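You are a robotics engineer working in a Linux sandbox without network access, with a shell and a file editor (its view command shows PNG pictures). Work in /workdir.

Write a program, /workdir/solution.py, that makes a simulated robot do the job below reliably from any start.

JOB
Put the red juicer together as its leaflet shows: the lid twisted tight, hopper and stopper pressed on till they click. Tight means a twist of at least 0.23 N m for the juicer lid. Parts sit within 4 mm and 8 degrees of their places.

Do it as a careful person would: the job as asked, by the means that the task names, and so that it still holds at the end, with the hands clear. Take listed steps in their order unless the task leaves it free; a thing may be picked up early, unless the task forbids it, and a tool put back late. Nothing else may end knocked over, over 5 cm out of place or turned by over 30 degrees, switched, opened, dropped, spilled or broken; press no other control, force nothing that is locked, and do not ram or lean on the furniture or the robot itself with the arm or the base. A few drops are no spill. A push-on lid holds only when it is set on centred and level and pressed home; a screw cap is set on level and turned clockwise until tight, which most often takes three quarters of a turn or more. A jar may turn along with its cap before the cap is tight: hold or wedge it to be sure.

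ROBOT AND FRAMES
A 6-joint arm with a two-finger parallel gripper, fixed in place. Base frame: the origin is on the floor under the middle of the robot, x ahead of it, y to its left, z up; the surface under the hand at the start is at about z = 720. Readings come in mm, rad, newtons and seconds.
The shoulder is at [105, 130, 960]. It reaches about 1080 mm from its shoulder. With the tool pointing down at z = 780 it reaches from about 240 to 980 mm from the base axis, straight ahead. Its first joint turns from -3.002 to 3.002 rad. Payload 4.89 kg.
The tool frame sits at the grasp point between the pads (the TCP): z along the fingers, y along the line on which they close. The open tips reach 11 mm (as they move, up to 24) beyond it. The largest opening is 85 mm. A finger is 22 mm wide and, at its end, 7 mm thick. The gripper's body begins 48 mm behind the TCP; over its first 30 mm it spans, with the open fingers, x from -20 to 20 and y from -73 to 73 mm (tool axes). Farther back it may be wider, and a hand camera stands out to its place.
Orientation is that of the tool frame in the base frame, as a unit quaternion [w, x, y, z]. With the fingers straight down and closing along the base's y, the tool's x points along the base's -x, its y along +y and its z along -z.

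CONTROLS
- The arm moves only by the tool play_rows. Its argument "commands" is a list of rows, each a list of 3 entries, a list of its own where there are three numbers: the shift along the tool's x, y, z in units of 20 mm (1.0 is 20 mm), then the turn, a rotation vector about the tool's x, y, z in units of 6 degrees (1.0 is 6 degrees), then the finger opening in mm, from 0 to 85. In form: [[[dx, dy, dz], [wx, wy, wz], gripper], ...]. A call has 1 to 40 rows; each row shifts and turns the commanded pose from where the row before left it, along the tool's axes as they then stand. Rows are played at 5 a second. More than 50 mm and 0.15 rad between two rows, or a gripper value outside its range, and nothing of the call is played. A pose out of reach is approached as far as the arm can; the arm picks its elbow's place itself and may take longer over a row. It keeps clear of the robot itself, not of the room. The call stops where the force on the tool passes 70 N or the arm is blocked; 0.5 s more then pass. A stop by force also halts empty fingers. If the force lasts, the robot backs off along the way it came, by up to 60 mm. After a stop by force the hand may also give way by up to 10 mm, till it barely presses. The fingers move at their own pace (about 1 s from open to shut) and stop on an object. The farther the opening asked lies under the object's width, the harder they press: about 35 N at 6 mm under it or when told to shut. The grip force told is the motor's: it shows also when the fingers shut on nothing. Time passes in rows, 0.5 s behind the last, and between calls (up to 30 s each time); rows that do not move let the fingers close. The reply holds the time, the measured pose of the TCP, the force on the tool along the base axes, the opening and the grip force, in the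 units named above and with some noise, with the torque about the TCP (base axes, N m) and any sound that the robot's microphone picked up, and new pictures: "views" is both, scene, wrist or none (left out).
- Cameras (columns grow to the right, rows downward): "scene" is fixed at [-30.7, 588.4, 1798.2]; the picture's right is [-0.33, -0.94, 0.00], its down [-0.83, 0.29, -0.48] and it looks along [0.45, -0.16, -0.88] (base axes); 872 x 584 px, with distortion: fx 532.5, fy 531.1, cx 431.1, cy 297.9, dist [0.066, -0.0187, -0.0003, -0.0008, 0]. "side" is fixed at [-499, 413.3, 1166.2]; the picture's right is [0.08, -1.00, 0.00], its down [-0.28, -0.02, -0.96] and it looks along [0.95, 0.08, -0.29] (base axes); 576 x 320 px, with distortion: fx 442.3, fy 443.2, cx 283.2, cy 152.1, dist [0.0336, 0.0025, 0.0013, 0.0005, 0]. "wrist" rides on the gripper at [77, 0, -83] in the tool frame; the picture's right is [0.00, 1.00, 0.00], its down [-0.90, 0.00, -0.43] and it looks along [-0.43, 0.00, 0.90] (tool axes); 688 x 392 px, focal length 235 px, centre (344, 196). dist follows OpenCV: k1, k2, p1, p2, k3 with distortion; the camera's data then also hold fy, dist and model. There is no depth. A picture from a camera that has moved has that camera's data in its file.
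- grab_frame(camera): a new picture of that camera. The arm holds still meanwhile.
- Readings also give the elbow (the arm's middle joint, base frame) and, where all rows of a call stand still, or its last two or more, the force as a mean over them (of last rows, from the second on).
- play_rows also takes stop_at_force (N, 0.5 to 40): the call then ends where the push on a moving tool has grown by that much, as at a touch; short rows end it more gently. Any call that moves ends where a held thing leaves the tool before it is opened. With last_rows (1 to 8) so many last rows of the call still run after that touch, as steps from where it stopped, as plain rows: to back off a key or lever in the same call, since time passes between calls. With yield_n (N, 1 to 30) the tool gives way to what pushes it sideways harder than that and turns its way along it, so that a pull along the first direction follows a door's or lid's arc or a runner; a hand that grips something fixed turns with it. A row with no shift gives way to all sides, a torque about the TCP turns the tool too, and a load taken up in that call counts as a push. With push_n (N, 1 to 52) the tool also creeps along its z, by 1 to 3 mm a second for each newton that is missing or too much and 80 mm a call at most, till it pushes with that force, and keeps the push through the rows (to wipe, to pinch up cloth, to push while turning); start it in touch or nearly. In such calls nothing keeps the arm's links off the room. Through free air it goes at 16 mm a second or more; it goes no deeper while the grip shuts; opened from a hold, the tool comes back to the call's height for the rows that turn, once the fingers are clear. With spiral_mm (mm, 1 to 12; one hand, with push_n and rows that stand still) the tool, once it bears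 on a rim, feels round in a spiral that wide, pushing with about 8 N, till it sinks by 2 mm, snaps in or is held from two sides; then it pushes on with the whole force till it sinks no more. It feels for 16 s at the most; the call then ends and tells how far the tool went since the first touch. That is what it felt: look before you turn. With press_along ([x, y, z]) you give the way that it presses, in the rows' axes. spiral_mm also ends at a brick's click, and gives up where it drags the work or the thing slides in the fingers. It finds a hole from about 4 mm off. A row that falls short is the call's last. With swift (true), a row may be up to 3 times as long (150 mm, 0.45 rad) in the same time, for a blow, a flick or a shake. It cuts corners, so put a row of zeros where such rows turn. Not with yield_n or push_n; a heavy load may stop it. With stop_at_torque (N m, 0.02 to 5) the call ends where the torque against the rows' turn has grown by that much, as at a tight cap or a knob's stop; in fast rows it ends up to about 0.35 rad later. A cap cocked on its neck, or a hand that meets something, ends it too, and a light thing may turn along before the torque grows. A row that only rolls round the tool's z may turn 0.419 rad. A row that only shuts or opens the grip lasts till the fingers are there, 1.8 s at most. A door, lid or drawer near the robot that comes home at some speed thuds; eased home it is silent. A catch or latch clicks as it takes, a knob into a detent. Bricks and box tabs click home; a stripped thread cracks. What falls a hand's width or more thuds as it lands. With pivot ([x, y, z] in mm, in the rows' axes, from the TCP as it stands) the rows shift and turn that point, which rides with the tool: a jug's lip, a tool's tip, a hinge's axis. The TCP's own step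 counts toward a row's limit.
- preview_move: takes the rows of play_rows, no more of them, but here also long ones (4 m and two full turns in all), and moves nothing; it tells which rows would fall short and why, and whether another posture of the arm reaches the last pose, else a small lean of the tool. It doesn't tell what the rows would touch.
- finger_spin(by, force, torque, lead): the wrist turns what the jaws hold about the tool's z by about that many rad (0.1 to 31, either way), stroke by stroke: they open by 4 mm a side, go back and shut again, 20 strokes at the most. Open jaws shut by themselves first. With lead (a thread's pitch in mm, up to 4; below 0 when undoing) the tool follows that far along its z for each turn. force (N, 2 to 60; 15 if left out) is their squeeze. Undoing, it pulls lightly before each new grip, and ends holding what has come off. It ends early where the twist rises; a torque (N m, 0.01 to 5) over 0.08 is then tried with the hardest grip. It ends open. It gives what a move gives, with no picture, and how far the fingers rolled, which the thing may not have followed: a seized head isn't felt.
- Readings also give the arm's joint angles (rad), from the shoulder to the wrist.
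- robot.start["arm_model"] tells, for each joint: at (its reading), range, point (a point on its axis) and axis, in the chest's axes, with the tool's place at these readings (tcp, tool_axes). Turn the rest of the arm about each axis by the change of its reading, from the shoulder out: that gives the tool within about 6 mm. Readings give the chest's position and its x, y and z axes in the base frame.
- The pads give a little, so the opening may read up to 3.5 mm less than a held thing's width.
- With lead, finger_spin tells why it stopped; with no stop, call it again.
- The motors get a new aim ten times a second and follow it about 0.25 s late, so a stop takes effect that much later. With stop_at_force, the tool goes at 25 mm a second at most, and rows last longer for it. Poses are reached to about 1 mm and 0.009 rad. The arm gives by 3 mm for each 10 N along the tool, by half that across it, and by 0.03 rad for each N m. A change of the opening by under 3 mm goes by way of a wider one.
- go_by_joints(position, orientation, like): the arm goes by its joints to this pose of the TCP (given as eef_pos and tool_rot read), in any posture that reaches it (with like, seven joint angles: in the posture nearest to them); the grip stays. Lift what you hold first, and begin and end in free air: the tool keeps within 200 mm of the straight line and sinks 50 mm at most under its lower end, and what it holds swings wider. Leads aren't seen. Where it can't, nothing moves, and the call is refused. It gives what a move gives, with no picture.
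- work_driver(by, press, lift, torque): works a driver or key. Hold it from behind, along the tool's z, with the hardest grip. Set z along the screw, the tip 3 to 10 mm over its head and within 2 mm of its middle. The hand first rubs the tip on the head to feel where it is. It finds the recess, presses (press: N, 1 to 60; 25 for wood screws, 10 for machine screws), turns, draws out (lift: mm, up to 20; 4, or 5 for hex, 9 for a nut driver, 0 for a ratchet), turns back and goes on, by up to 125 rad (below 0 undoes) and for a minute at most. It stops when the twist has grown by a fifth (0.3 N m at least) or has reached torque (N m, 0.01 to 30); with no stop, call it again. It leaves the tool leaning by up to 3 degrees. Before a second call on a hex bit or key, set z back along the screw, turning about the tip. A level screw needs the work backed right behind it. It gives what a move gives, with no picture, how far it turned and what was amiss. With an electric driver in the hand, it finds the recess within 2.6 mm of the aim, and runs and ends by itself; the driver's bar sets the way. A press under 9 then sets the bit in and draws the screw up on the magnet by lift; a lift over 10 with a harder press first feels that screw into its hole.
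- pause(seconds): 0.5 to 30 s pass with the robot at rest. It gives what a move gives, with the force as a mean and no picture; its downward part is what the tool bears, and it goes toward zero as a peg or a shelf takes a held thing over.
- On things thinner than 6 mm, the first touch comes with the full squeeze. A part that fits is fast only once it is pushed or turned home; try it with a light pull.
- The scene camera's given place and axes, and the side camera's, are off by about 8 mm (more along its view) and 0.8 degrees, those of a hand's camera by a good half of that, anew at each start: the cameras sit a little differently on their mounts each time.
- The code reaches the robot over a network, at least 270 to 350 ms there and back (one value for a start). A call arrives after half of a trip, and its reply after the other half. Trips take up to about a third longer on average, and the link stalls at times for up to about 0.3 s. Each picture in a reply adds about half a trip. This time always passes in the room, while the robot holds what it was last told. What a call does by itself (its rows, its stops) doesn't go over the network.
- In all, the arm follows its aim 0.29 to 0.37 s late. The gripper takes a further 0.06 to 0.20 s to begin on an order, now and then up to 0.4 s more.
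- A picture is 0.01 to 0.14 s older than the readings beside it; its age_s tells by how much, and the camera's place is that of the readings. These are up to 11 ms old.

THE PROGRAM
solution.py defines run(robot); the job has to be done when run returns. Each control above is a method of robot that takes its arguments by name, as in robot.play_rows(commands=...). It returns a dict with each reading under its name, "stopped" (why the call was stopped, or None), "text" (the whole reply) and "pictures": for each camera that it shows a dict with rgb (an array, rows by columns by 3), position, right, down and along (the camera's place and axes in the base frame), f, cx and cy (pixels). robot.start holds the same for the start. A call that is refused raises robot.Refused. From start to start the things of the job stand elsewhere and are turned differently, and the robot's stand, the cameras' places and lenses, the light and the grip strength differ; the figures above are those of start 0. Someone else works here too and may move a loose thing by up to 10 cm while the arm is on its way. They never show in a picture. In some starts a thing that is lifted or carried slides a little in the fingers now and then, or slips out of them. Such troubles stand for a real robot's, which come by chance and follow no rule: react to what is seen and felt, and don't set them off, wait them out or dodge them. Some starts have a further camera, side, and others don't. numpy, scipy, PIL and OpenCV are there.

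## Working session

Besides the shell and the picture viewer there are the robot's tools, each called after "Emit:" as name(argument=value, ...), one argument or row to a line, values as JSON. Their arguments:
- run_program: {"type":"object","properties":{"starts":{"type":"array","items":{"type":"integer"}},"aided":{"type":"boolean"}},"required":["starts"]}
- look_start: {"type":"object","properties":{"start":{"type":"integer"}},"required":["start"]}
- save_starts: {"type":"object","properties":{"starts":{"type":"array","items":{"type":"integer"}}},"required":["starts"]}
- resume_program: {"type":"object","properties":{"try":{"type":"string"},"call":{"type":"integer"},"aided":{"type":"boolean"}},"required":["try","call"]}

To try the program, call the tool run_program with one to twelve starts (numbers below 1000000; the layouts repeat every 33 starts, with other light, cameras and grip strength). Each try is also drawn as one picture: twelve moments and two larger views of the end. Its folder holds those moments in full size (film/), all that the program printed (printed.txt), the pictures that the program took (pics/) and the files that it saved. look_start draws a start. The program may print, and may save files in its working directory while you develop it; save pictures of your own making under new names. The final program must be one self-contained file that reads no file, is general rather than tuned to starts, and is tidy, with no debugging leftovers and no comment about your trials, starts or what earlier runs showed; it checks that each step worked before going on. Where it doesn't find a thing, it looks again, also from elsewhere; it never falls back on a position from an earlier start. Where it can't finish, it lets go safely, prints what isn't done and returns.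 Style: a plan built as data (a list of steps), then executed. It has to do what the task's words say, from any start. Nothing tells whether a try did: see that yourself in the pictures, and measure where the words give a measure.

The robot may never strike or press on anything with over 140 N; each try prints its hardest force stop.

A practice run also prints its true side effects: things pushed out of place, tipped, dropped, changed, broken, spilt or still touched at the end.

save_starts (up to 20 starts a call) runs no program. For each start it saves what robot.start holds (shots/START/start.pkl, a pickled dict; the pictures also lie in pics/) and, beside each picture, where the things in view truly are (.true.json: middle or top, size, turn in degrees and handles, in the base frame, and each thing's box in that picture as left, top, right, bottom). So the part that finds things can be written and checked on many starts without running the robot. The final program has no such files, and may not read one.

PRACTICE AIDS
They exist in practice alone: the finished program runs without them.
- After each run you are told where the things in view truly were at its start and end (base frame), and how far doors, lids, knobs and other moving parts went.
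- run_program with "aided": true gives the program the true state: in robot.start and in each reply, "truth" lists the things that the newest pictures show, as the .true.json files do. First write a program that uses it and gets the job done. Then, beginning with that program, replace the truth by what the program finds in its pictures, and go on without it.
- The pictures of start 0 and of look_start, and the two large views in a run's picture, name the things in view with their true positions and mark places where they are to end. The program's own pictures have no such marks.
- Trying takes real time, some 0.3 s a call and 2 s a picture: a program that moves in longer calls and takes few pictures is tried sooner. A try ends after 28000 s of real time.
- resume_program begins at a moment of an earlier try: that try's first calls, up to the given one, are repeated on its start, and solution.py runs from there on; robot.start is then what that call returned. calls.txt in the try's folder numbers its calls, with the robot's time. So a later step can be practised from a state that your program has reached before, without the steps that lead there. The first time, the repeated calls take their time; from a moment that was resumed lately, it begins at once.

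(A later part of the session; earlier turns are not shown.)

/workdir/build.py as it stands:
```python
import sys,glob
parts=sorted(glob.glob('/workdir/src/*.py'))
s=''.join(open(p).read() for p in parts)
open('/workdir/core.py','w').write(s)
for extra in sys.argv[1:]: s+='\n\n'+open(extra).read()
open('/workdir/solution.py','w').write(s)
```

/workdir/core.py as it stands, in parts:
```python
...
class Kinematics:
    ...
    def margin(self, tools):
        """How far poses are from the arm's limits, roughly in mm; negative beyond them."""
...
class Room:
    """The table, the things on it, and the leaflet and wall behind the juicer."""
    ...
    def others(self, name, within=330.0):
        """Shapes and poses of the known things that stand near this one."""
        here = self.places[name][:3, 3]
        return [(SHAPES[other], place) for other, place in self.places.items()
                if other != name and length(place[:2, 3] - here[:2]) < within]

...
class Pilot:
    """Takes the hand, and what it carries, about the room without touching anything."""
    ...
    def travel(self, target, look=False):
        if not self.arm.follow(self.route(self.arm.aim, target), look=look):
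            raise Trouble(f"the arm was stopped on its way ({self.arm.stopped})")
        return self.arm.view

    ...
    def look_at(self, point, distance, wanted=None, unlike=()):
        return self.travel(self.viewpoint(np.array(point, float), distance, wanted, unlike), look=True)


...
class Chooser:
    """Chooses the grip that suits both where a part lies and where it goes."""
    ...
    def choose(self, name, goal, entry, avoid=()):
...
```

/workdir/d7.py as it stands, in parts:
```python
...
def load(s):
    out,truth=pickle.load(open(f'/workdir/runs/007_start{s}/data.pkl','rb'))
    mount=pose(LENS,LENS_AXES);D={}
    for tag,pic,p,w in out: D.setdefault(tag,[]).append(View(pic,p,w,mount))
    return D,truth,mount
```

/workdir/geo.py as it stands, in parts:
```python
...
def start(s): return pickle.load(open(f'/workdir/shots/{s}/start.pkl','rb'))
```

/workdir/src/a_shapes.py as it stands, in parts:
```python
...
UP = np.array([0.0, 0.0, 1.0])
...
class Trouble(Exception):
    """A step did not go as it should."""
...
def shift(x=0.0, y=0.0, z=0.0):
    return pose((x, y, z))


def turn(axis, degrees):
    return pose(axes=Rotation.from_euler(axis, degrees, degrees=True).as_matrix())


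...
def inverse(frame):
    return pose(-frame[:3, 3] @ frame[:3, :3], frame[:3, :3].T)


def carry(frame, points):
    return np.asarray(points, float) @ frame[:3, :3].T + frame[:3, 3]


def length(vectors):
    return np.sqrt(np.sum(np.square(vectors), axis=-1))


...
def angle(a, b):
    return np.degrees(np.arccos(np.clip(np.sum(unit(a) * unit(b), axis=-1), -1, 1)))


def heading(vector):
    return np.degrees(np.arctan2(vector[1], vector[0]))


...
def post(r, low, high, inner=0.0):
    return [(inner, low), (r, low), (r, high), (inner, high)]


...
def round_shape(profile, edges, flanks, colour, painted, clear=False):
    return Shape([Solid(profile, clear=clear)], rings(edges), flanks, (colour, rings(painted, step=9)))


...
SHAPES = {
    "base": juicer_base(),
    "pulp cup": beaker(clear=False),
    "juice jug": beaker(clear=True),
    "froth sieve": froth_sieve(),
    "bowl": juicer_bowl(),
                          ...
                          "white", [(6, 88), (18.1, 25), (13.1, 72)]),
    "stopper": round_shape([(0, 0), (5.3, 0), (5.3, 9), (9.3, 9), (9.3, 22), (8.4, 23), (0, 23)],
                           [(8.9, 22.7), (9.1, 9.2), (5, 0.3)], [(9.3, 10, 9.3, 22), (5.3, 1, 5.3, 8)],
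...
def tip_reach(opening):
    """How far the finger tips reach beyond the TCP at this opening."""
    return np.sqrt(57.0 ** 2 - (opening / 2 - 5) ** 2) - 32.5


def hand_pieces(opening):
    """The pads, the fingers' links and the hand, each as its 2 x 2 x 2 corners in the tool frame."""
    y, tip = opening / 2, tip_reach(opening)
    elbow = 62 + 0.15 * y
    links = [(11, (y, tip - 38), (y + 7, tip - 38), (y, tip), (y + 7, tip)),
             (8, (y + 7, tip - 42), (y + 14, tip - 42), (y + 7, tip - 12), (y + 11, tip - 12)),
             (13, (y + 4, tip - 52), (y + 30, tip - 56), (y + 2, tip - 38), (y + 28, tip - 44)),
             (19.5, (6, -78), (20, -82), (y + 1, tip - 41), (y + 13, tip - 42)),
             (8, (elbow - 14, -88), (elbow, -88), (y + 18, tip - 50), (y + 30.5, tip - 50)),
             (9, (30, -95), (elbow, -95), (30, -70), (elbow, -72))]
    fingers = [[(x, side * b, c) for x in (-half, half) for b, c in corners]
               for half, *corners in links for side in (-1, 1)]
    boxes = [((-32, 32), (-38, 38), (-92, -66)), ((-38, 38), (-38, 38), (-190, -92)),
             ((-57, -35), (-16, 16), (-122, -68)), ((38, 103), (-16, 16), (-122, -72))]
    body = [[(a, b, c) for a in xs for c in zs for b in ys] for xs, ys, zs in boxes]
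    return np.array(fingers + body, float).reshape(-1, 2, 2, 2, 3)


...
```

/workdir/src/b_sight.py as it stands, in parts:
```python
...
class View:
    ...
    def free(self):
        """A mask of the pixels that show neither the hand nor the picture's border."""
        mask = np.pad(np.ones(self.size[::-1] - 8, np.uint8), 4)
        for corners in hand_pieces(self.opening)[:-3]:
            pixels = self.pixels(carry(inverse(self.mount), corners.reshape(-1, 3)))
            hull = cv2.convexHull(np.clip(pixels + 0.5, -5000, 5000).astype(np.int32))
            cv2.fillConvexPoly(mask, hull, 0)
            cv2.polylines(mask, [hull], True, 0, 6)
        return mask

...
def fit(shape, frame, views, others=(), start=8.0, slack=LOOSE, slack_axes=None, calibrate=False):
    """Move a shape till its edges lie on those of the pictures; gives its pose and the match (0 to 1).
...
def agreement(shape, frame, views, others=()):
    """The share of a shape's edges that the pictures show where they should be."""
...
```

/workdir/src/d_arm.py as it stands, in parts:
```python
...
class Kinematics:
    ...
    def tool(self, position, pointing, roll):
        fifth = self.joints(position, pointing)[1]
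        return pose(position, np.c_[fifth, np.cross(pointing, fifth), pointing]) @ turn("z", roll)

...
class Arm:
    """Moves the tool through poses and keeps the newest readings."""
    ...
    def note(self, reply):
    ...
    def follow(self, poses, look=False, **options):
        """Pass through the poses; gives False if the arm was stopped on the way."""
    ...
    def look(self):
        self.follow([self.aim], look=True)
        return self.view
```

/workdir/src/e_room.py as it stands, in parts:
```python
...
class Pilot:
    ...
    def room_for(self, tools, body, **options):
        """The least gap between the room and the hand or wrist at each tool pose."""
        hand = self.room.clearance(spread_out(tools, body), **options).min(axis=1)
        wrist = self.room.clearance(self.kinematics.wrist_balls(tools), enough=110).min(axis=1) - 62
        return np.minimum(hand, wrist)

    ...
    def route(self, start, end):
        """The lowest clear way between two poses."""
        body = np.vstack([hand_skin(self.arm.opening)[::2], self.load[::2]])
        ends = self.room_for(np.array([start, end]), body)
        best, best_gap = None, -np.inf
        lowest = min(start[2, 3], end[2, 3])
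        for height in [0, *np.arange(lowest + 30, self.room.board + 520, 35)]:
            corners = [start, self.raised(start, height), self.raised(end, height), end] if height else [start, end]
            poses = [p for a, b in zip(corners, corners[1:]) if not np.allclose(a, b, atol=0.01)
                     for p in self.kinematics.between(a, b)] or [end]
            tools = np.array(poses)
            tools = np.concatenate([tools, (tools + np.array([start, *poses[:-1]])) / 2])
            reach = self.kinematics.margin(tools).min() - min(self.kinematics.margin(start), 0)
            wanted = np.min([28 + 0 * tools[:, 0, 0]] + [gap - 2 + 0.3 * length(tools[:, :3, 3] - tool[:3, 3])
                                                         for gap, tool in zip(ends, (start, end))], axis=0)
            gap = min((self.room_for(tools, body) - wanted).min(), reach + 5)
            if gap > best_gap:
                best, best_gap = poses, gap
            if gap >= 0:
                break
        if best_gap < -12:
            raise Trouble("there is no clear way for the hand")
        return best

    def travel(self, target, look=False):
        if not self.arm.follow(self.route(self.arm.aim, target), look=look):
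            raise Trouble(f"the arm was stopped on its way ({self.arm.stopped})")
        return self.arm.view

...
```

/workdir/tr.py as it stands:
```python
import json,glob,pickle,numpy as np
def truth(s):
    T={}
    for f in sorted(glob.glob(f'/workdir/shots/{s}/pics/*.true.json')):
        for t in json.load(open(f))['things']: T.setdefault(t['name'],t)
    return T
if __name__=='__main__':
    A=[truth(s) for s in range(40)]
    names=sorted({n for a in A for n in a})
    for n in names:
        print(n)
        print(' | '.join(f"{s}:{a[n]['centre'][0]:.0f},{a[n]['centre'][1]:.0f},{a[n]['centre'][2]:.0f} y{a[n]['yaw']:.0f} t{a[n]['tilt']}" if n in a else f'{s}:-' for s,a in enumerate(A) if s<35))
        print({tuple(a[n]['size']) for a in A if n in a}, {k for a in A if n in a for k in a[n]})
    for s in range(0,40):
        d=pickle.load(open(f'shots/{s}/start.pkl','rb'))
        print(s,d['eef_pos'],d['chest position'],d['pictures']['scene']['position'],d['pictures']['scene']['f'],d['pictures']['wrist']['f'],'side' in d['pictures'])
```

View /workdir/v/a.png

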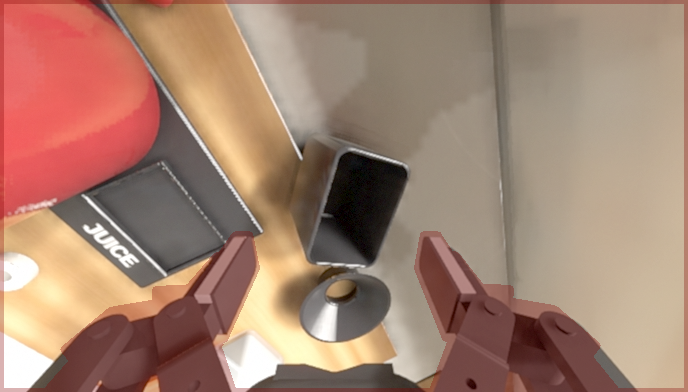

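```bash
cd /workdir && python3 - <<'EOF'
p='src/a_shapes.py';s=open(p).read()
s=s.replace('''boxes = [((-32, 32), (-38, 38), (-92, -66)), ((-38, 38)''','''boxes = [((-20, 20), (-19, 19), (-80, -50)), ((-32, 32), (-38, 38), (-92, -70)), ((-38, 38)''')
s=s.replace('''    "stopper": round_shape(''','''    "packing ring": round_shape(post(16, 0, 11, 6), [(15.8, 11), (6, 11), (16, 0)], (), "white", [(11, 11)]),
    "stopper": round_shape(''')
open(p,'w').write(s)
p='src/b_sight.py';s=open(p).read()
s=s.replace("hand_pieces(self.opening)[:-3]","hand_pieces(self.opening)[:-4]")
open(p,'w').write(s)
p='src/d_arm.py';s=open(p).read()
s+='''
    def toward(self, target):
        """The aim that takes the measured pose to the target."""
        return target @ inverse(self.tool) @ self.aim

    def settle(self, target, point, within=0.5):
        """Go to a pose nearby, and correct till a point of the tool frame lies where it should, seen from above."""
        for attempt in range(5):
            error = carry(self.tool, point) - carry(target, point)
            if length(error[:2]) < within * (1 + 0.15 * attempt) and abs(error[2]) < 2:
                break
            aim = self.toward(target)
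            if not self.follow([aim, aim], stop_at_force=6):
                break

    def set_fingers(self, opening, rows=2):
        self.opening = float(np.clip(opening, 0, 85))
        self.follow([self.aim] * rows)
'''
open(p,'w').write(s)
EOF
cat > ex_job.py <<'EOF'
import pickle,time,os
LOG=open('log.txt','w')
def log(*a): print(*a,file=LOG,flush=True)
def desc(T): return f"{T[0,3]:.1f},{T[1,3]:.1f},{T[2,3]:.1f} y{heading(T[:3,0]):.1f} t{angle(T[:3,2],UP):.1f}"
def rel(A,B):
    D=inverse(A)@B;return f"{np.round(D[:3,3],1).tolist()} r{np.round(Rotation.from_matrix(D[:3,:3]).as_rotvec(degrees=True),1).tolist()}"
NAMES={'juicer bowl':'bowl','strainer cone':'strainer','juicer auger':'auger','food pusher':'pusher','juicer lid':'lid','feed hopper':'hopper','drip stopper':'stopper','juicer base':'base'}
class Spy:
    def __init__(s,robot): s.r=robot;s.start=robot.start;s.n=0;s.truth={};s.take(robot.start)
    def take(s,r):
        for t in r.get('truth',[]): s.truth[NAMES.get(t['name'],t['name'])]=t
    def __getattr__(s,k):
        def f(**a):
            r=getattr(s.r,k)(**a);s.n+=1;s.take(r)
            extra=[l for l in r['text'].split('\n') if l.split(':')[0] not in ('t','eef_pos','tool_rot','wrist_force','torque','gripper_width','grasp_force','joint angles','elbow','chest position','chest axes',"joints allow a turn about the tool's z of",'mean force') and 'pics/' not in l and l.strip()]
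            o={x:(np.round(y,2).tolist() if not isinstance(y,str) else y) for x,y in a.items() if x not in('commands','views')}
            log(f"  #{s.n} {k[:4]}{len(a.get('commands',[]))}{'P' if r['pictures'] else ''} {o or ''} {r.get('eef_pos')} F{r.get('wrist_force')} T{r.get('torque')} w{r.get('gripper_width')} g{r.get('grasp_force')}",*extra)
            return r
        return f
SEATS=[('pulp cup','base',(-115,0,8),5),('juice jug','base',(115,0,8),5),('froth sieve','juice jug',(0,0,74),14),('bowl','base',(0,0,135),40),('hub seal','bowl',(0,0,4),12),('wiper frame','bowl',(0,0,4),64),('strainer','bowl',(0,0,4),64),('auger','bowl',(0,0,4),75),('lid','bowl',(0,0,54),14),('hopper','lid',(0,0,71),14),('pusher','hopper',(0,0,-33),52),('stopper','bowl',(97.3,0,9),9)]
SHOTS=[]
def shot(tag,view,name,frame,others=()):
    SHOTS.append((tag,view.rgb,view.tool,view.opening,name,frame.copy(),[(k,p.copy()) for k,p in room.places.items() if k!=name]))
def run(robot):
    global room
    robot=Spy(robot);arm=Arm(robot);room=Room();pilot=Pilot(arm,room);ch=Chooser(room,arm.kinematics);K=arm.kinematics
    a=np.radians(20);pilot.travel(K.tool(np.array([560*np.cos(a),560*np.sin(a),1130]),-UP,0),look=True)
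    b=robot.truth['base'];B=shift(*b['centre'][:2],728)@turn('z',b['yaw']);room.places['base']=B
    vs=[pilot.look_at(carry(B,[u,-30,0]),370,B[:3,:3]@[0,.2,-1]) for u in (-350,0,350)]
    def true(n):
        t=robot.truth[n];return shift(*t['centre'][:2],t['centre'][2]-SHAPES[n].height/2)@turn('z',t['yaw'])
    for n in SHAPES:
        if n!='base' and n in robot.truth: room.places[n]=true(n)
    for w,d in (([-.5,.15,-1],250),([0,.9,-1],220),([.5,.15,-1],250),([.3,-.4,-1],220)):
        vs.append(pilot.look_at(carry(B,[0,0,90]),d,B[:3,:3]@w))
    B,sc=fit(SHAPES['base'],B,vs,slack=(30,30,5,.01,.01,10),calibrate=True);room.places['base']=B;room.board=B[2,3];log('base',desc(B),sc)
    def measure(n,start=6):
        S=SHAPES[n];p=carry(room.places[n],S.middle)
        v=pilot.look_at(p,130+S.reach);w=pilot.look_at(p,130+S.reach,unlike=[v])
        if n in robot.truth and length(np.array(robot.truth[n]['centre'])-p)>15 and p[2]<800:
            log('MOVED',n,robot.truth[n]);room.places[n]=true(n);return measure(n)
        F,sc=fit(S,room.places[n],[v,w],room.others(n),start=start);room.places[n]=F
        log('measure',n,desc(F),round(sc,2),'true',robot.truth[n]['centre'],robot.truth[n]['yaw'],robot.truth[n]['tilt']);shot('m',v,n,F);shot('m',w,n,F)
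        return [v,w]
    def step(n,on,seat,entry):
        S=SHAPES[n];log('=====',n)
        vs=measure(n);c=ch.choose(n,room.places[on]@shift(*seat),entry);g=c.grip
        log('grip',rel(np.eye(4),c.on_part),g.width,'drop',c.drop)
        arm.opening=g.opening
        v=pilot.travel(room.places[n]@c.on_part@shift(z=-g.approach),look=True)
        F,sc=fit(S,room.places[n],vs+[v],room.others(n),start=2);log('pregrasp',rel(room.places[n],F),sc,agreement(S,F,[v]));shot('pre',v,n,F)
        T=F@c.on_part
        arm.follow([arm.toward(T@shift(z=-8))],stop_at_force=6)
        arm.follow([arm.toward(T)],stop_at_force=6)
        arm.set_fingers(0,4)
        H=inverse(arm.tool)@F;del room.places[n]
        log('held',rel(inverse(c.on_part),H))
        arm.follow([shift(z=10)@arm.aim,shift(z=40)@arm.aim],look=True)
        F,sc=fit(S,arm.tool@H,[arm.view],start=3,slack=(3,2,3,3,4,3),slack_axes=arm.tool[:3,:3]);H=inverse(arm.tool)@F;log('inhand',rel(inverse(c.on_part),H),sc);shot('hand',arm.view,n,F)
        pilot.load=carry(H,S.skin)
        pilot.travel(c.goal@shift(z=entry+16)@inverse(H),look=True)
        F,sc=fit(S,arm.tool@H,[arm.view],start=3,slack=(3,2,3,3,4,3),slack_axes=arm.tool[:3,:3]);H=inverse(arm.tool)@F;log('inhand',rel(inverse(c.on_part),H),sc);shot('hover',arm.view,n,F)
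        at=lambda h:c.goal@shift(z=h)@inverse(H)
        height=lambda:(inverse(c.goal)@arm.tool@H)[2,3]
        arm.settle(at(entry+3),H[:3,3]);log('settled',rel(c.goal,arm.tool@H))
        low=c.drop-4 if c.drop<8 else c.drop-2
        arm.follow([arm.toward(at(low))],stop_at_force=6);log('down',rel(c.goal,arm.tool@H))
        if height()>c.drop+3:
            v=arm.look();shot('blocked',v,n,arm.tool@H)
            arm.follow([arm.aim]*5,push_n=10,spiral_mm=4,press_along=(-UP@arm.aim[:3,:3]).tolist());log('spiral',rel(c.goal,arm.tool@H))
        v=arm.look();shot('down',v,n,arm.tool@H)
        if n=='lid':
            for _ in range(2):
                arm.note(robot.finger_spin(by=12,force=30,torque=0.35,lead=3));arm.aim=arm.tool.copy()
        if n=='stopper':
            arm.follow([arm.aim]*10,push_n=30,press_along=(-UP@arm.aim[:3,:3]).tolist());log('pressed',rel(c.goal,arm.tool@H))
            arm.follow([shift(z=5)@arm.aim]);
        arm.set_fingers(g.release,3);pilot.load=np.zeros((0,3))
        room.places[n]=c.goal.copy()
        arm.follow([arm.aim@shift(z=-g.approach-(35 if n=='hub seal' else 0))],stop_at_force=15)
        if n=='hopper':
            arm.opening=85;top=carry(c.goal,[0,0,44])
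            T=K.tool(top+UP*(tip_reach(85)+20),-UP,0);pilot.travel(T)
            arm.follow([shift(z=-30)@arm.aim],stop_at_force=5)
            arm.follow([shift(z=-25)@arm.aim],stop_at_force=35)
            arm.follow([shift(z=40)@arm.aim])
        arm.opening=85
        measure(n,4);log('RESULT',n,rel(c.goal,room.places[n]))
    for s in SEATS:
        try: step(*s)
        except Trouble as e:
            log('TROUBLE',e);break
    pickle.dump((SHOTS,arm.mount),open('shots.pkl','wb'))
EOF
python3 build.py ex_job.py && cat > fake.py <<'EOF'
"""kinematic stand-in, to catch slips of the pen before a real try"""
import numpy as np,pickle,json,sys
from scipy.spatial.transform import Rotation as Rot
import tr
class Fake:
    def __init__(s,k):
        s.start=pickle.load(open(f'/workdir/shots/{k}/start.pkl','rb'));s.start['truth']=list(tr.truth(k).values());s.n=0
        q=s.start['tool_rot'];s.R=Rot.from_quat([*q[1:],q[0]]).as_matrix();s.p=np.array(s.start['eef_pos'])
    def finger_spin(s,**k): return s.play_rows([[[0,0,0],[0,0,0],50]])
    def play_rows(s,commands,views='none',**k):
        assert 1<=len(commands)<=40
        for d,w,g in commands:
            assert np.linalg.norm(d)*20<=50 and np.radians(np.linalg.norm(w)*6)<=.15
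            s.p=s.p+s.R@np.array(d)*20;s.R=s.R@Rot.from_rotvec(np.radians(w)*6).as_matrix();s.n+=1
        q=Rot.from_matrix(s.R).as_quat();r=dict(s.start,eef_pos=s.p.tolist(),tool_rot=[q[3],*q[:3]],pictures={})
        if views=='wrist':
            A=s.R@np.array([[0, -0.9028, -0.4301], [1, 0, 0], [0, -0.4301, 0.9028]])
            p=s.start['pictures']['wrist']
            r['pictures']={'wrist':dict(p,rgb=p['rgb']*0,right=A[:,0],down=A[:,1],along=A[:,2])}
        return r
if __name__=='__main__':
    import solution,time
    for k in map(int,sys.argv[1:]):
        f=Fake(k);t=time.time();solution.run(f);print(k,f.n,round(time.time()-t,1))
EOF
python3 fake.py 6 && grep -v '^  #' log.txt | cut -c1-150 | grep -E 'TROUB|===|grip'
```

```text
6 146 2.1
===== pulp cup
grip [0.0, -0.0, 84.2] r[-180.0, 0.0, 0.0] 58 drop 0
TROUBLE there is no clear way for the hand
```

```bash
cd /workdir && python3 - <<'EOF'
p='src/e_room.py';s=open(p).read()
a=s.index("            reach = self.kinematics.margin(tools).min()");b=s.index("    def travel(")
s=s[:a]+'''            gaps = self.room_for(tools, body)
            reached = self.kinematics.margin(tools).min() > min(self.kinematics.margin(start), 0) - 5
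            if reached and gaps.min() > min(2, ends.min() - 2):
                wanted = [gap - 2 + 0.3 * length(tools[:, :2, 3] - tool[:2, 3])
                          for gap, tool in zip(ends, (start, end))]
                spare = np.min(gaps - np.minimum(np.minimum(*wanted), 28))
                if spare > most:
                    best, most = poses, spare
                if spare >= 0:
                    break
        if best is None:
            raise Trouble("there is no clear way for the hand")
        return best

'''+s[b:]
s=s.replace("best, best_gap = None, -np.inf","best, most = None, -np.inf")
open(p,'w').write(s)
EOF
python3 build.py ex_job.py && python3 fake.py 6 && grep -v '^  #' log.txt | cut -c1-150 | grep -E 'TROUB|===|grip'
```

```text
6 1414 21.8
===== pulp cup
grip [0.0, -0.0, 84.2] r[-180.0, 0.0, 0.0] 58 drop 0
===== juice jug
grip [2.1, -0.0, 83.9] r[-178.5, 0.0, 23.5] 58 drop 0
===== froth sieve
grip [3.7, -0.0, 32.7] r[-178.5, 0.0, 23.5] 58 drop 9
===== bowl
grip [57.5, -0.0, 70.4] r[127.3, -127.3, 0.0] 4 drop 0
===== hub seal
grip [0.0, -0.0, 25.3] r[-142.8, 109.6, 0.0] 37.4 drop 0
===== wiper frame
grip [-44.1, -25.4, 69.5] r[-155.9, 90.0, 0.0] 6 drop 21
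===== strainer
grip [-36.3, -32.2, 84.9] r[-139.3, 80.4, 37.3] 13.5 drop 9
===== auger
grip [-0.0, 0.0, 76.9] r[0.0, 180.0, 0.0] 26 drop 0
===== lid
grip [-0.0, 0.0, 79.6] r[23.5, 178.5, -0.0] 46 drop 0
===== hopper
grip [-52.1, 14.0, 48.9] r[-88.5, 115.4, -47.8] 4 drop 0
===== pusher
grip [0.0, -0.0, 89.9] r[-142.8, 109.6, 0.0] 26 drop 0
===== stopper
grip [-2.0, -3.5, 37.9] r[-84.7, 146.7, 8.9] 18.6 drop 2
```

Emit:
run_program(
  starts=[0,4,6],
  aided=true,
)

```text
start 0: the program ran to its end; ended at 734 s after 216 calls; force stops 0; side effects: none; picture: runs/009_start0/film.png
truly, at the start (base frame, mm): juice jug middle [598.0, 168.0, 772.0], turned 120.0 degrees; pulp cup middle [664.0, 32.0, 772.0], turned -67.0 degrees; froth sieve middle [409.0, 267.0, 738.0], turned 20.0 degrees; juicer bowl middle [400.0, 665.0, 762.0], turned -45.0 degrees; hub seal middle [762.0, 366.0, 733.0], turned 41.0 degrees; wiper frame middle [165.0, 616.0, 754.0], turned -132.0 degrees; strainer cone middle [877.0, 317.0, 762.0], turned 128.0 degrees; juicer auger middle [470.0, 181.0, 758.0], turned 127.0 degrees; food pusher middle [368.0, 358.0, 772.0], turned -3.0 degrees; juicer lid middle [293.0, 500.0, 770.0], turned 73.0 degrees; feed hopper middle [999.0, 165.0, 747.0], turned 130.0 degrees; drip stopper middle [780.0, 69.0, 739.0], turned 14.0 degrees
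truly, at the end (base frame, mm): juice jug middle [666.0, 128.0, 772.0], turned 121.0 degrees; pulp cup middle [490.0, 482.0, 782.0], turned -45.0 degrees; froth sieve middle [667.0, 129.0, 815.0], turned -59.0 degrees; juicer bowl middle [198.0, 597.0, 815.0], turned 13.0 degrees; hub seal middle [588.0, 365.0, 868.0], turned 15.0 degrees; wiper frame middle [165.0, 616.0, 754.0], turned -133.0 degrees; strainer cone middle [570.0, 401.0, 905.0], turned 137.0 degrees; juicer auger middle [572.0, 401.0, 909.0], turned 72.0 degrees; food pusher middle [562.0, 425.0, 1039.0], turned 0.0 degrees; juicer lid middle [571.0, 406.0, 954.0], turned -68.0 degrees; feed hopper middle [564.0, 421.0, 1006.0], turned -176.0 degrees; drip stopper middle [640.0, 333.0, 749.0], turned 168.0 degrees; juicer base middle [571.0, 401.0, 815.0], turned -45.0 degrees; packing ring middle [547.0, 235.0, 733.0], turned 135.0 degrees; oak board middle [540.0, 384.0, 724.0], turned -45.0 degrees

start 4: the program crashed; ended at 5 s after 1 calls; force stops 0; side effects: none; picture: runs/009_start4/film.png
truly, at the start (base frame, mm): juice jug middle [833.0, -135.0, 771.0], turned -34.0 degrees; pulp cup middle [597.0, -479.0, 772.0], turned 170.0 degrees; froth sieve middle [668.0, -333.0, 739.0], turned -73.0 degrees; juicer bowl middle [753.0, 238.0, 762.0], turned -90.0 degrees; hub seal middle [437.0, -11.0, 725.0], turned -71.0 degrees; wiper frame middle [600.0, 378.0, 754.0], turned 83.0 degrees; strainer cone middle [844.0, -330.0, 762.0], turned 145.0 degrees; juicer auger middle [438.0, -158.0, 754.0], turned -28.0 degrees; food pusher middle [525.0, -355.0, 772.0], turned -163.0 degrees; juicer lid middle [507.0, 191.0, 770.0], turned -11.0 degrees; feed hopper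 middle [808.0, -538.0, 748.0], turned -21.0 degrees; drip stopper middle [563.0, 31.0, 739.0], turned -40.0 degrees
truly, at the end (base frame, mm): juice jug middle [833.0, -135.0, 771.0], turned -34.0 degrees; pulp cup middle [597.0, -479.0, 772.0], turned 170.0 degrees; froth sieve middle [668.0, -333.0, 739.0], turned -73.0 degrees; juicer bowl middle [753.0, 238.0, 762.0], turned -90.0 degrees; hub seal middle [437.0, -11.0, 725.0], turned -71.0 degrees; wiper frame middle [600.0, 378.0, 754.0], turned 83.0 degrees; strainer cone middle [844.0, -330.0, 762.0], turned 145.0 degrees; juicer auger middle [438.0, -158.0, 754.0], turned -28.0 degrees; food pusher middle [525.0, -355.0, 772.0], turned -163.0 degrees; juicer lid middle [507.0, 191.0, 770.0], turned -11.0 degrees; feed hopper middle [808.0, -538.0, 748.0], turned -21.0 degrees; drip stopper middle [563.0, 31.0, 739.0], turned -40.0 degrees
Traceback (most recent call last):
  File "solution.py", line 865, in run
    b=robot.truth['base'];B=shift(*b['centre'][:2],728)@turn('z',b['yaw']);room.places['base']=B
      ~~~~~~~~~~~^^^^^^^^
KeyError: 'base'

start 6: the program ran to its end; ended at 765 s after 222 calls; force stops 0; side effects: none; picture: runs/009_start6/film.png
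truly, at the start (base frame, mm): juice jug middle [822.0, 474.0, 772.0], turned -134.0 degrees; pulp cup middle [914.0, 86.0, 772.0], turned -122.0 degrees; froth sieve middle [750.0, 89.0, 739.0], turned 163.0 degrees; juicer bowl middle [470.0, 736.0, 762.0], turned -45.0 degrees; hub seal middle [510.0, 184.0, 725.0], turned -90.0 degrees; wiper frame middle [255.0, 728.0, 754.0], turned -55.0 degrees; strainer cone middle [964.0, 356.0, 764.0], turned -100.0 degrees; juicer auger middle [518.0, 282.0, 759.0], turned 14.0 degrees; food pusher middle [511.0, 436.0, 772.0], turned -54.0 degrees; juicer lid middle [346.0, 516.0, 770.0], turned 68.0 degrees; feed hopper middle [1063.0, 219.0, 748.0], turned -2.0 degrees; drip stopper middle [446.0, 351.0, 731.0], turned -29.0 degrees; packing ring middle [617.0, 306.0, 733.0], turned 135.0 degrees; juicer base middle [642.0, 472.0, 815.0], turned -45.0 degrees; oak board middle [610.0, 455.0, 724.0], turned -45.0 degrees
truly, at the end (base frame, mm): juice jug middle [721.0, 391.0, 782.0], turned -45.0 degrees; pulp cup middle [561.0, 554.0, 782.0], turned 135.0 degrees; froth sieve middle [720.0, 391.0, 825.0], turned 135.0 degrees; juicer bowl middle [236.0, 734.0, 815.0], turned -10.0 degrees; hub seal middle [235.0, 735.0, 791.0], turned -41.0 degrees; wiper frame middle [254.0, 729.0, 754.0], turned -55.0 degrees; strainer cone middle [640.0, 479.0, 900.0], turned 92.0 degrees; juicer auger middle [642.0, 473.0, 909.0], turned 13.0 degrees; food pusher middle [639.0, 476.0, 991.0], turned -68.0 degrees; juicer lid middle [639.0, 476.0, 949.0], turned 109.0 degrees; feed hopper middle [639.0, 476.0, 1000.0], turned -42.0 degrees; drip stopper middle [708.0, 401.0, 828.0], turned 28.0 degrees; juicer base middle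 [642.0, 472.0, 815.0], turned -45.0 degrees; packing ring middle [617.0, 306.0, 733.0], turned 135.0 degrees; oak board middle [610.0, 455.0, 724.0], turned -45.0 degrees
```

```bash
cd /workdir && cut -c1-230 runs/009_start0/log.txt | sed -n 8,135p
```

```text
  #8 play9P  [570.0, 420.5, 933.2] F[0.3, -0.2, -0.4] T[0.01, 0.01, -0.03] w85.0 g0.0
base 571.2,401.2,727.5 y-45.0 t0.0 0.6295597862943035
===== pulp cup
  #9 play11P  [661.5, 40.7, 868.3] F[0.3, -0.1, 0.4] T[-0.01, 0.0, 0.01] w85.0 g0.0
  #10 play15P  [652.7, 28.1, 865.1] F[0.2, 0.6, 0.1] T[-0.01, -0.02, -0.01] w85.0 g0.1
measure pulp cup 663.6,32.0,727.2 y-66.8 t0.6 0.7 true [664.0, 32.0, 772.0] -67.0 0
grip [-0.0, 0.0, 84.2] r[0.0, 180.0, 0.0] 58 drop 0
  #11 play7P  [663.0, 34.0, 861.2] F[0.5, 0.2, 0.1] T[0.01, 0.0, -0.01] w78.3 g0.2
pregrasp [0.2, 0.1, 0.1] r[0.1, -0.1, 0.0] 0.6614543645445972 0.5587231355415357
  #12 play1 {'stop_at_force': 6} [663.7, 32.7, 818.9] F[-0.1, 0.1, -0.6] T[0.02, 0.0, -0.01] w78.3 g0.1
  #13 play1 {'stop_at_force': 6} [665.5, 32.1, 811.2] F[-0.5, -0.3, -0.9] T[0.04, 0.02, -0.01] w78.3 g0.0
  #14 play4  [665.6, 32.6, 811.4] F[0.6, 0.0, 0.1] T[0.04, 0.02, 0.01] w58.1 g33.7
held [0.1, -1.3, 0.1] r[-0.0, 0.1, 0.3]
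  #15 play3P  [664.6, 32.4, 852.2] F[-0.4, 0.6, -1.2] T[0.0, 0.0, 0.02] w58.1 g34.2
inhand [1.6, -0.7, -1.3] r[-0.0, -0.5, 1.2] 0.550669643627892
  #16 play25P  [491.5, 485.8, 843.2] F[0.1, -0.3, -0.6] T[-0.03, -0.01, -0.02] w58.1 g34.6
inhand [0.1, -1.0, -0.1] r[-1.0, 0.0, 0.2] 0.5684434079369373
  #17 play2 {'stop_at_force': 6} [489.8, 482.1, 827.1] F[0.7, 0.0, -0.1] T[-0.01, -0.02, 0.0] w58.1 g34.2
settled [0.4, 0.3, 7.4] r[0.1, 0.0, -0.1]
  #18 play1 {'stop_at_force': 6} [489.4, 481.2, 822.1] F[-0.2, 0.6, 1.0] T[0.01, 0.06, -0.01] w58.1 g34.0 stopped in row 1: the force on the tool changed by as much as was asked; the commanded pose now lies on the row's line, as f
down [0.7, -0.9, 2.4] r[-0.0, 0.1, -0.1]
  #19 play2P  [489.5, 481.3, 822.1] F[0.2, 0.3, 0.5] T[0.04, 0.06, -0.02] w58.1 g34.0
  #20 play3  [490.4, 480.9, 822.0] F[-0.8, 0.7, -0.9] T[-0.02, 0.03, 0.02] w68.1 g0.0
  #21 play2 {'stop_at_force': 15} [490.2, 477.7, 874.1] F[0.1, 0.7, -0.5] T[0.03, 0.01, 0.0] w68.1 g0.0
  #22 play2P  [480.7, 477.1, 875.9] F[-0.3, -0.6, 0.2] T[-0.04, -0.01, -0.02] w85.2 g0.0
  #23 play24P  [500.4, 477.1, 873.0] F[-0.2, -0.5, 0.4] T[0.02, 0.0, 0.01] w85.2 g0.0
measure pulp cup 489.8,481.0,736.8 y-45.2 t1.1 0.68 true [490.0, 482.0, 782.0] -45.0 0
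RESULT pulp cup [1.0, -1.2, 1.3] r[-1.1, 0.3, -0.2]
===== juice jug
  #24 play16P  [606.7, 159.5, 865.8] F[-1.2, -0.3, 0.3] T[0.0, -0.01, 0.0] w85.2 g0.2
  #25 play15P  [589.5, 162.1, 866.8] F[0.3, 0.0, 0.2] T[0.02, -0.02, -0.01] w85.2 g0.0
measure juice jug 597.5,167.4,726.8 y120.4 t0.3 0.69 true [598.0, 168.0, 772.0] 120.0 0
grip [0.0, -0.0, 84.2] r[-180.0, 0.0, 0.0] 58 drop 0
  #26 play6P  [599.4, 167.2, 862.3] F[-0.4, 0.1, -0.2] T[-0.02, -0.03, -0.02] w77.9 g0.0
pregrasp [0.1, 0.1, -0.0] r[0.1, -0.0, 0.0] 0.6749602875914488 0.6164912178738073
  #27 play1 {'stop_at_force': 6} [600.0, 167.6, 817.7] F[0.3, 0.8, 0.7] T[-0.03, 0.01, 0.0] w77.9 g0.1
  #28 play1 {'stop_at_force': 6} [597.3, 169.0, 811.7] F[0.6, -0.3, 0.3] T[0.05, 0.0, 0.03] w77.9 g0.1
  #29 play4  [597.2, 168.9, 811.6] F[-0.1, 0.0, 0.2] T[0.03, 0.01, -0.02] w0.0 g26.2
held [-1.5, 0.3, -0.6] r[0.1, 0.1, 0.2]
  #30 play3P  [596.4, 168.0, 852.4] F[-0.3, -0.5, 0.5] T[0.01, 0.02, 0.03] w0.0 g25.4
inhand [-1.0, 0.1, 0.1] r[1.0, -0.8, -0.5] 0.06576134458015796
  #31 play40  [647.0, 295.1, 870.8] F[0.6, 0.3, -0.4] T[-0.01, -0.02, 0.0] w0.0 g25.7
  #32 play8P  [654.8, 321.3, 840.1] F[-1.2, -0.5, 1.1] T[0.0, -0.01, -0.02] w0.0 g25.9
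inhand [2.2, 0.1, -0.6] r[1.8, -3.0, -0.6] 0.14429968804124016
  #33 play2 {'stop_at_force': 6} [656.8, 319.4, 828.2] F[-0.5, 0.4, 0.5] T[0.01, 0.01, -0.02] w0.0 g26.0
  #34 play2 {'stop_at_force': 6} [656.9, 319.4, 828.2] F[0.1, 0.6, 0.1] T[0.01, 0.02, -0.03] w0.0 g26.5
  #35 play2 {'stop_at_force': 6} [654.8, 320.1, 828.2] F[0.1, 1.2, 0.8] T[-0.03, 0.0, 0.0] w0.0 g25.8
  #36 play2 {'stop_at_force': 6} [655.7, 319.8, 828.2] F[0.9, 0.5, 0.2] T[-0.02, -0.01, -0.04] w0.0 g25.4
settled [0.5, -0.4, 7.9] r[0.0, -0.2, 0.1]
  #37 play1 {'stop_at_force': 6} [656.9, 320.3, 817.1] F[0.3, 0.2, 0.4] T[0.03, 0.01, 0.0] w0.0 g25.9
down [0.1, 0.7, -3.1] r[-0.1, 0.3, 0.1]
  #38 play2P  [656.9, 320.2, 817.2] F[-0.6, 0.3, 0.6] T[-0.02, 0.01, -0.03] w0.0 g26.1
  #39 play3  [656.9, 320.2, 817.2] F[0.5, -0.7, -0.6] T[-0.01, -0.02, -0.01] w67.9 g0.1
  #40 play2 {'stop_at_force': 15} [658.7, 320.5, 864.8] F[-0.7, -0.1, -0.2] T[-0.01, -0.04, -0.01] w67.9 g0.2
  #41 play2P  [663.6, 322.7, 872.3] F[-0.5, -0.3, 0.4] T[-0.01, -0.02, -0.01] w85.1 g0.0
  #42 play26P  [644.7, 314.3, 871.6] F[-0.7, -0.4, -0.3] T[0.01, 0.03, -0.04] w85.1 g0.0
MOVED juice jug {'name': 'juice jug', 'centre': [666.0, 128.0, 772.0], 'size': [84.0, 58.0, 88.0], 'yaw': 121.0, 'tilt': 0, 'foot_top_z': [728.0, 816.0]}
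  #43 play6P  [660.4, 127.8, 866.8] F[-0.2, -0.3, 0.4] T[0.02, -0.01, 0.0] w85.1 g0.0
  #44 play15P  [666.2, 115.8, 864.5] F[0.3, 0.6, 0.5] T[0.0, -0.03, -0.02] w85.1 g0.0
measure juice jug 666.0,128.4,726.7 y121.2 t0.2 0.64 true [666.0, 128.0, 772.0] 121.0 0
RESULT juice jug [144.9, -125.9, -8.8] r[0.1, 0.3, 166.2]
===== froth sieve
  #45 play10P  [419.5, 263.0, 817.8] F[0.1, -1.0, 0.1] T[0.0, 0.0, 0.01] w85.1 g0.1
  #46 play15P  [405.3, 258.1, 817.5] F[0.7, 0.3, -0.1] T[0.0, 0.0, -0.02] w85.1 g0.1
measure froth sieve 410.1,268.6,726.2 y20.3 t10.0 0.74 true [409.0, 267.0, 738.0] 20.0 10
grip [-0.0, 0.0, 33.2] r[0.0, 180.0, 0.0] 58 drop 2
  #47 play9P  [400.8, 258.9, 802.0] F[-0.5, -0.1, 1.1] T[0.0, -0.01, 0.0] w76.1 g0.0
pregrasp [0.1, 0.2, 0.1] r[0.1, 0.3, -0.1] 0.7316499363467928 0.6908467135434904
  #48 play1 {'stop_at_force': 6} [404.7, 263.1, 766.6] F[0.2, 0.5, -1.7] T[0.01, 0.02, -0.01] w76.1 g0.0
  #49 play1 {'stop_at_force': 6} [406.1, 264.0, 759.0] F[-0.2, -0.2, 1.0] T[-0.01, 0.01, 0.0] w76.1 g0.1
  #50 play4  [406.5, 263.7, 759.3] F[0.2, 0.2, 1.2] T[0.01, -0.01, 0.03] w58.2 g34.0
held [-0.1, 0.9, -0.4] r[-0.1, 0.2, -0.1]
  #51 play3P  [407.6, 263.2, 799.2] F[0.4, 0.1, 0.5] T[-0.02, 0.0, 0.01] w58.2 g34.2
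inhand [0.3, -0.1, -0.2] r[-0.4, -0.0, 0.0] 0.7077181614539729
  #52 play20P  [667.6, 129.3, 861.9] F[0.3, 0.0, 0.7] T[0.01, 0.01, -0.02] w58.2 g34.3
inhand [0.3, -0.0, -0.3] r[0.1, 0.1, -0.0] 0.7113376221701518
  #53 play2 {'stop_at_force': 6} [666.2, 128.7, 852.1] F[0.7, 0.4, -1.3] T[0.03, 0.0, 0.02] w58.2 g33.9
settled [0.1, -0.3, 17.9] r[-0.1, -0.0, 0.2]
  #54 play1 {'stop_at_force': 6} [666.5, 129.4, 837.0] F[0.3, 0.3, 1.3] T[0.01, 0.0, 0.03] w58.2 g34.1 stopped in row 1: the force on the tool changed by as much as was asked; the commanded pose now lies on the row's line, as far 
down [-0.3, 0.5, 2.8] r[0.1, -0.1, -0.3]
  #55 play2P  [666.5, 129.4, 837.0] F[0.0, 0.8, 0.0] T[0.03, -0.02, 0.0] w58.2 g34.3
  #56 play3  [666.6, 129.5, 836.1] F[-0.6, 0.4, 0.5] T[0.0, -0.01, 0.04] w68.1 g0.0
  #57 play1 {'stop_at_force': 15} [667.4, 127.2, 879.8] F[0.7, 0.0, 0.1] T[-0.02, 0.03, -0.01] w68.1 g0.1
  #58 play2P  [658.8, 120.5, 890.4] F[0.0, 0.4, -0.7] T[0.01, 0.0, 0.0] w84.7 g0.1
  #59 play15P  [672.7, 124.3, 895.1] F[-0.1, -0.5, 0.2] T[0.0, 0.02, 0.03] w84.7 g0.1
measure froth sieve 666.9,129.3,803.4 y-59.0 t0.2 0.75 true [667.0, 129.0, 815.0] -59.0 0
RESULT froth sieve [-0.4, 1.0, 2.7] r[0.4, 0.0, -0.2]
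===== bowl
  #60 play20P  [413.5, 639.9, 906.4] F[-0.5, -0.1, -0.5] T[0.01, -0.01, -0.03] w84.7 g0.1
  #61 play14P  [424.8, 684.1, 902.9] F[-1.1, 0.4, -0.7] T[0.01, 0.0, 0.0] w84.7 g0.0
measure bowl 398.1,666.9,727.2 y-45.0 t0.2 0.63 true [400.0, 665.0, 762.0] -45.0 0
grip [57.5, -0.0, 70.4] r[127.3, -127.3, 0.0] 4 drop 0
  #62 play21P  [438.3, 626.0, 847.6] F[-0.2, 0.6, -0.7] T[-0.01, 0.0, -0.02] w22.1 g0.1
pregrasp [0.1, -0.1, -0.2] r[-0.1, -0.0, 0.0] 0.6304241965975336 0.6078642018963037
  #63 play1 {'stop_at_force': 6} [438.4, 627.3, 807.4] F[0.1, -0.2, -0.4] T[0.02, -0.02, 0.03] w22.1 g0.1
  #64 play1 {'stop_at_force': 6} [438.3, 625.9, 796.6] F[0.3, -0.5, -0.8] T[0.01, 0.02, 0.01] w22.1 g0.0
  #65 play4  [438.0, 626.0, 796.9] F[0.3, 0.3, -0.2] T[-0.16, 0.03, -0.01] w4.8 g33.2
held [0.4, 0.9, 0.5] r[0.0, -0.2, -0.0]
  #66 play3P  [439.1, 628.4, 838.1] F[1.1, -0.5, -1.6] T[-0.12, -0.13, 0.0] w4.8 g33.0
inhand [1.2, 0.4, 0.2] r[0.3, -0.2, 0.4] 0.6135685339081581
  #67 play15P  [610.9, 359.1, 987.1] F[0.2, 0.2, -2.4] T[-0.11, -0.09, -0.01] w4.8 g33.5
inhand [1.4, 0.3, 0.1] r[0.2, -0.4, 0.5] 0.5980063245183492
  #68 play2 {'stop_at_force': 6} [611.9, 361.8, 976.2] F[0.1, 0.4, -2.0] T[-0.08, -0.13, -0.02] w4.8 g32.6
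  #69 play2 {'stop_at_force': 6} [611.2, 360.8, 974.7] F[-0.5, -0.6, -2.1] T[-0.11, -0.11, 0.0] w4.8 g33.1
settled [0.0, 0.6, 42.5] r[-0.1, 0.2, -0.4]
  #70 play1 {'stop_at_force': 6} [610.7, 360.4, 932.1] F[-1.7, 0.9, -2.4] T[-0.05, -0.12, -0.04] w5.4 g33.0 stopped in row 1: the force on the tool changed by as much as was asked; the commanded pose now lies on the row's line, as
down [0.1, -0.6, -0.2] r[-0.1, 0.1, 0.0]
  #71 play2P  [610.6, 360.1, 932.6] F[-0.1, 1.9, -2.5] T[0.08, -0.12, -0.1] w5.4 g32.8
  #72 play3  [611.0, 360.1, 932.8] F[0.0, 0.1, 0.2] T[-0.02, 0.0, 0.0] w14.2 g0.0
  #73 play2 {'stop_at_force': 15} [609.9, 361.4, 981.6] F[0.5, -0.2, 0.2] T[0.02, 0.02, -0.02] w14.2 g0.1
  #74 play4P  [553.1, 374.6, 1038.3] F[-0.3, -0.5, 0.1] T[0.03, -0.01, 0.01] w85.1 g0.1
  #75 play12P  [611.0, 395.2, 1034.7] F[0.3, 0.5, -0.1] T[0.0, 0.01, -0.02] w85.1 g0.1
measure bowl 571.5,400.6,862.2 y-45.5 t0.6 0.65 true [573.0, 400.0, 897.0] -46.0 0
RESULT bowl [0.7, -0.3, -0.3] r[-0.5, -0.4, -0.5]
===== hub seal
  #76 play10P  [765.9, 380.0, 783.2] F[0.5, -0.1, 0.1] T[-0.02, 0.02, -0.02] w85.1 g0.1
  #77 play20P  [772.6, 354.1, 784.3] F[-0.6, 0.1, -0.3] T[0.01, 0.03, 0.03] w85.1 g0.0
measure hub seal 762.6,366.4,726.4 y41.0 t2.5 0.59 true [762.0, 366.0, 733.0] 41.0 0
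grip [-0.0, 0.0, 25.3] r[0.0, 180.0, 0.0] 37.4 drop 0
  #78 play12P  [761.1, 365.0, 797.4] F[-0.3, -0.3, 0.2] T[0.0, -0.01, 0.01] w51.4 g0.1
pregrasp [0.0, -0.0, -0.0] r[-0.2, -0.1, -0.0] 0.6333732425417651 0.6360320397177737
  #79 play1 {'stop_at_force': 6} [762.1, 364.5, 760.3] F[-0.2, 0.4, 0.2] T[0.04, 0.03, 0.03] w51.4 g0.1
  #80 play1 {'stop_at_force': 6} [761.4, 365.9, 750.9] F[-0.4, -0.2, -0.1] T[0.02, -0.03, 0.02] w51.4 g0.0
  #81 play4  [761.6, 366.0, 751.4] F[-1.7, -0.1, 3.3] T[-0.07, 0.06, -0.01] w36.1 g34.1
held [-0.0, -0.4, 0.3] r[-0.1, -0.2, 0.2]
  #82 play3P  [762.7, 367.1, 791.8] F[0.1, 0.1, -1.2] T[-0.01, -0.01, 0.01] w36.1 g35.0
inhand [1.0, -0.4, 0.4] r[-0.6, -0.7, 0.1] 0.542399884175211
  #83 play14P  [567.5, 400.9, 919.1] F[-0.8, -1.4, -0.2] T[0.01, 0.0, 0.02] w36.1 g34.4
```

```bash
cd /workdir && cut -c1-200 runs/009_start0/log.txt | sed -n 136,185p | sed -e 's/the force on the tool changed.*/FORCE/' -e "s/{'stop_at_force': /{/"; grep -o 'stopped.*' runs/009_start*/log.txt | cut -d: -f2- | sort | uniq -c | cut -c1-400
```

```text
inhand [1.0, -0.3, -0.3] r[-0.9, 0.6, 0.2] 0.5208265449810993
  #84 play2 {6} [572.2, 399.3, 907.9] F[-0.4, -0.3, 0.0] T[0.03, -0.02, -0.02] w36.1 g34.9
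  #85 play2 {6} [570.1, 399.9, 906.9] F[-0.6, -0.4, -0.5] T[-0.02, 0.01, -0.02] w36.1 g35.0
settled [-0.6, -0.2, 15.1] r[0.1, 0.1, 0.3]
  #86 play1 {6} [570.8, 401.1, 892.1] F[0.6, 0.3, 0.5] T[-0.09, -0.05, 0.03] w36.1 g34.5 stopped in row 1: FORCE
down [0.7, 0.5, 0.3] r[-0.2, -0.1, -0.1]
  #87 play2P  [570.8, 401.2, 892.2] F[-0.2, 0.7, 3.0] T[-0.09, -0.03, -0.01] w36.1 g34.7
  #88 play3  [570.8, 401.2, 892.1] F[0.7, -0.4, 2.9] T[-0.01, 0.01, 0.0] w36.1 g0.0
  #89 play2 {15} [569.4, 401.6, 966.4] F[-0.6, 0.1, -2.3] T[0.01, -0.02, 0.01] w36.1 g0.0
  #90 play18P  [537.6, 378.4, 954.0] F[0.1, 0.9, -1.8] T[-0.03, 0.04, -0.01] w36.1 g0.0
  #91 play35P  [521.3, 365.2, 937.8] F[0.5, 0.3, -1.9] T[0.05, 0.01, 0.07] w36.1 g0.1
measure hub seal 575.5,403.3,864.5 y29.9 t6.8 0.04 true [532.0, 374.0, 925.0] 151.0 50
RESULT hub seal [4.8, 0.4, -1.6] r[-0.3, -7.1, 0.3]
===== wiper frame
  #92 play19P  [164.7, 626.0, 841.9] F[-0.3, 0.2, -2.8] T[0.03, 0.01, -0.02] w36.1 g0.2
  #93 play14P  [172.8, 612.4, 842.5] F[0.1, 0.2, -1.4] T[0.03, -0.02, 0.03] w36.1 g0.1
measure wiper frame 164.7,616.8,727.1 y-132.0 t2.6 0.15 true [165.0, 616.0, 754.0] -132.0 0
grip [-13.2, 49.2, 69.5] r[-178.5, -23.5, -0.0] 6 drop 21
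  #94 play6P  [210.6, 589.3, 837.7] F[-1.3, -0.2, -0.4] T[0.0, -0.04, 0.0] w36.1 g32.2
pregrasp [0.6, 0.5, -0.7] r[1.2, -0.2, -0.0] 0.1575951124153674 0.15841014492815852
  #95 play1 {6} [212.0, 588.7, 822.4] F[0.4, -0.6, 1.8] T[-0.03, -0.02, 0.03] w36.1 g32.3 stopped in row 1: FORCE
  #96 play1 {6} [211.7, 589.4, 822.5] F[-0.2, -0.7, 0.7] T[-0.02, -0.01, -0.02] w36.1 g31.5 stopped in row 1: FORCE
  #97 play4  [211.7, 589.4, 822.5] F[-0.6, -0.5, 1.4] T[-0.03, 0.0, 0.02] w36.1 g31.8
held [0.4, -0.9, -27.9] r[0.4, -0.3, -0.1]
  #98 play3P  [212.5, 586.8, 864.0] F[0.0, 0.5, -0.7] T[0.02, 0.01, 0.03] w36.1 g32.2
inhand [-0.4, -3.2, -28.4] r[-1.7, 2.1, -0.0] 0.14424243719741794
  #99 play20P  [587.4, 353.6, 1044.8] F[0.7, -0.3, 0.1] T[0.04, 0.01, 0.02] w36.1 g32.1
inhand [-0.2, -3.8, -28.1] r[-2.6, 2.9, -0.0] 0.060874880204066235
  #100 play2 {6} [588.6, 354.2, 1032.5] F[-0.6, 0.7, -0.7] T[-0.01, 0.01, -0.02] w36.1 g32.4
settled [0.4, -0.4, 66.6] r[-0.0, 0.2, -0.0]
  #101 play1 {6} [591.6, 352.6, 985.7] F[-1.1, -0.2, 0.1] T[-0.02, 0.0, 0.0] w36.1 g32.2
down [-2.8, 0.7, 19.8] r[0.0, 0.2, -0.1]
  #102 play2P  [591.7, 352.5, 985.7] F[0.2, 0.7, -0.7] T[-0.04, -0.01, 0.02] w36.1 g31.9
  #103 play3  [591.7, 352.5, 985.7] F[0.1, -0.9, -0.5] T[-0.04, -0.02, 0.01] w36.1 g32.2
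  #104 play1 {15} [593.9, 356.5, 1026.7] F[0.3, 0.7, -0.6] T[0.0, 0.0, -0.01] w36.1 g31.9
  #105 play3P  [568.0, 390.3, 985.0] F[-0.4, 0.7, -0.7] T[-0.02, 0.01, 0.0] w85.3 g0.1 heard: thud
  #106 play15P  [579.1, 398.7, 985.1] F[-0.9, -0.4, 0.2] T[-0.02, -0.03, -0.03] w85.3 g0.0
measure wiper frame 572.1,402.3,868.7 y179.5 t4.6 0.13 true [165.0, 616.0, 754.0] -133.0 0
RESULT wiper frame [-0.5, -1.6, 2.6] r[-5.2, 0.1, 0.1]
===== strainer
  #107 play12P  [886.7, 311.2, 860.5] F[0.0, -0.1, -0.2] T[0.02, 0.01, 0.02] w85.3 g0.1
  #108 play15P  [869.6, 308.2, 857.2] F[-0.1, -0.3, -0.3] T[-0.01, 0.02, 0.0] w85.3 g0.0
measure strainer 873.5,312.9,724.0 y126.9 t8.2 0.77 true [877.0, 317.0, 762.0] 128.0 8
grip [47.2, -7.4, 86.8] r[134.8, 103.5, -17.8] 13.5 drop 6
  #109 play5P  [854.7, 363.4, 853.2] F[-0.7, 0.5, 0.5] T[-0.03, -0.02, -0.03] w31.5 g0.1
pregrasp [-0.0, 0.1, 0.1] r[0.1, 0.0, -1.2] 0.7681133372195261 0.7315810139726157
  #110 play1 {6} [860.1, 364.7, 816.1] F[0.5, 0.1, -0.8] T[0.0, -0.04, -0.01] w31.5 g0.0
  #111 play1 {6} [861.1, 364.0, 808.5] F[0.0, -0.3, -0.3] T[-0.01, 0.04, 0.01] w31.5 g0.0
  #112 play4  [861.0, 364.3, 808.1] F[-0.5, -0.9, 0.0] T[0.04, 0.0, 0.0] w13.8 g35.0
held [0.3, 0.4, -0.4] r[0.3, -0.0, 0.2]
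     21 stopped in row 1: the force on the tool changed by as much as was asked; the commanded pose now lies on the row's line, as far along as the tool got
      3 stopped in row 2: the force on the tool changed by as much as was asked; the commanded pose now lies on the row's line, as far along as the tool got
      2 stopped in row 5: it sank and bears again, or is held from two sides; the commanded pose is now the measured one
      1 stopped: the grip shut on nothing
```

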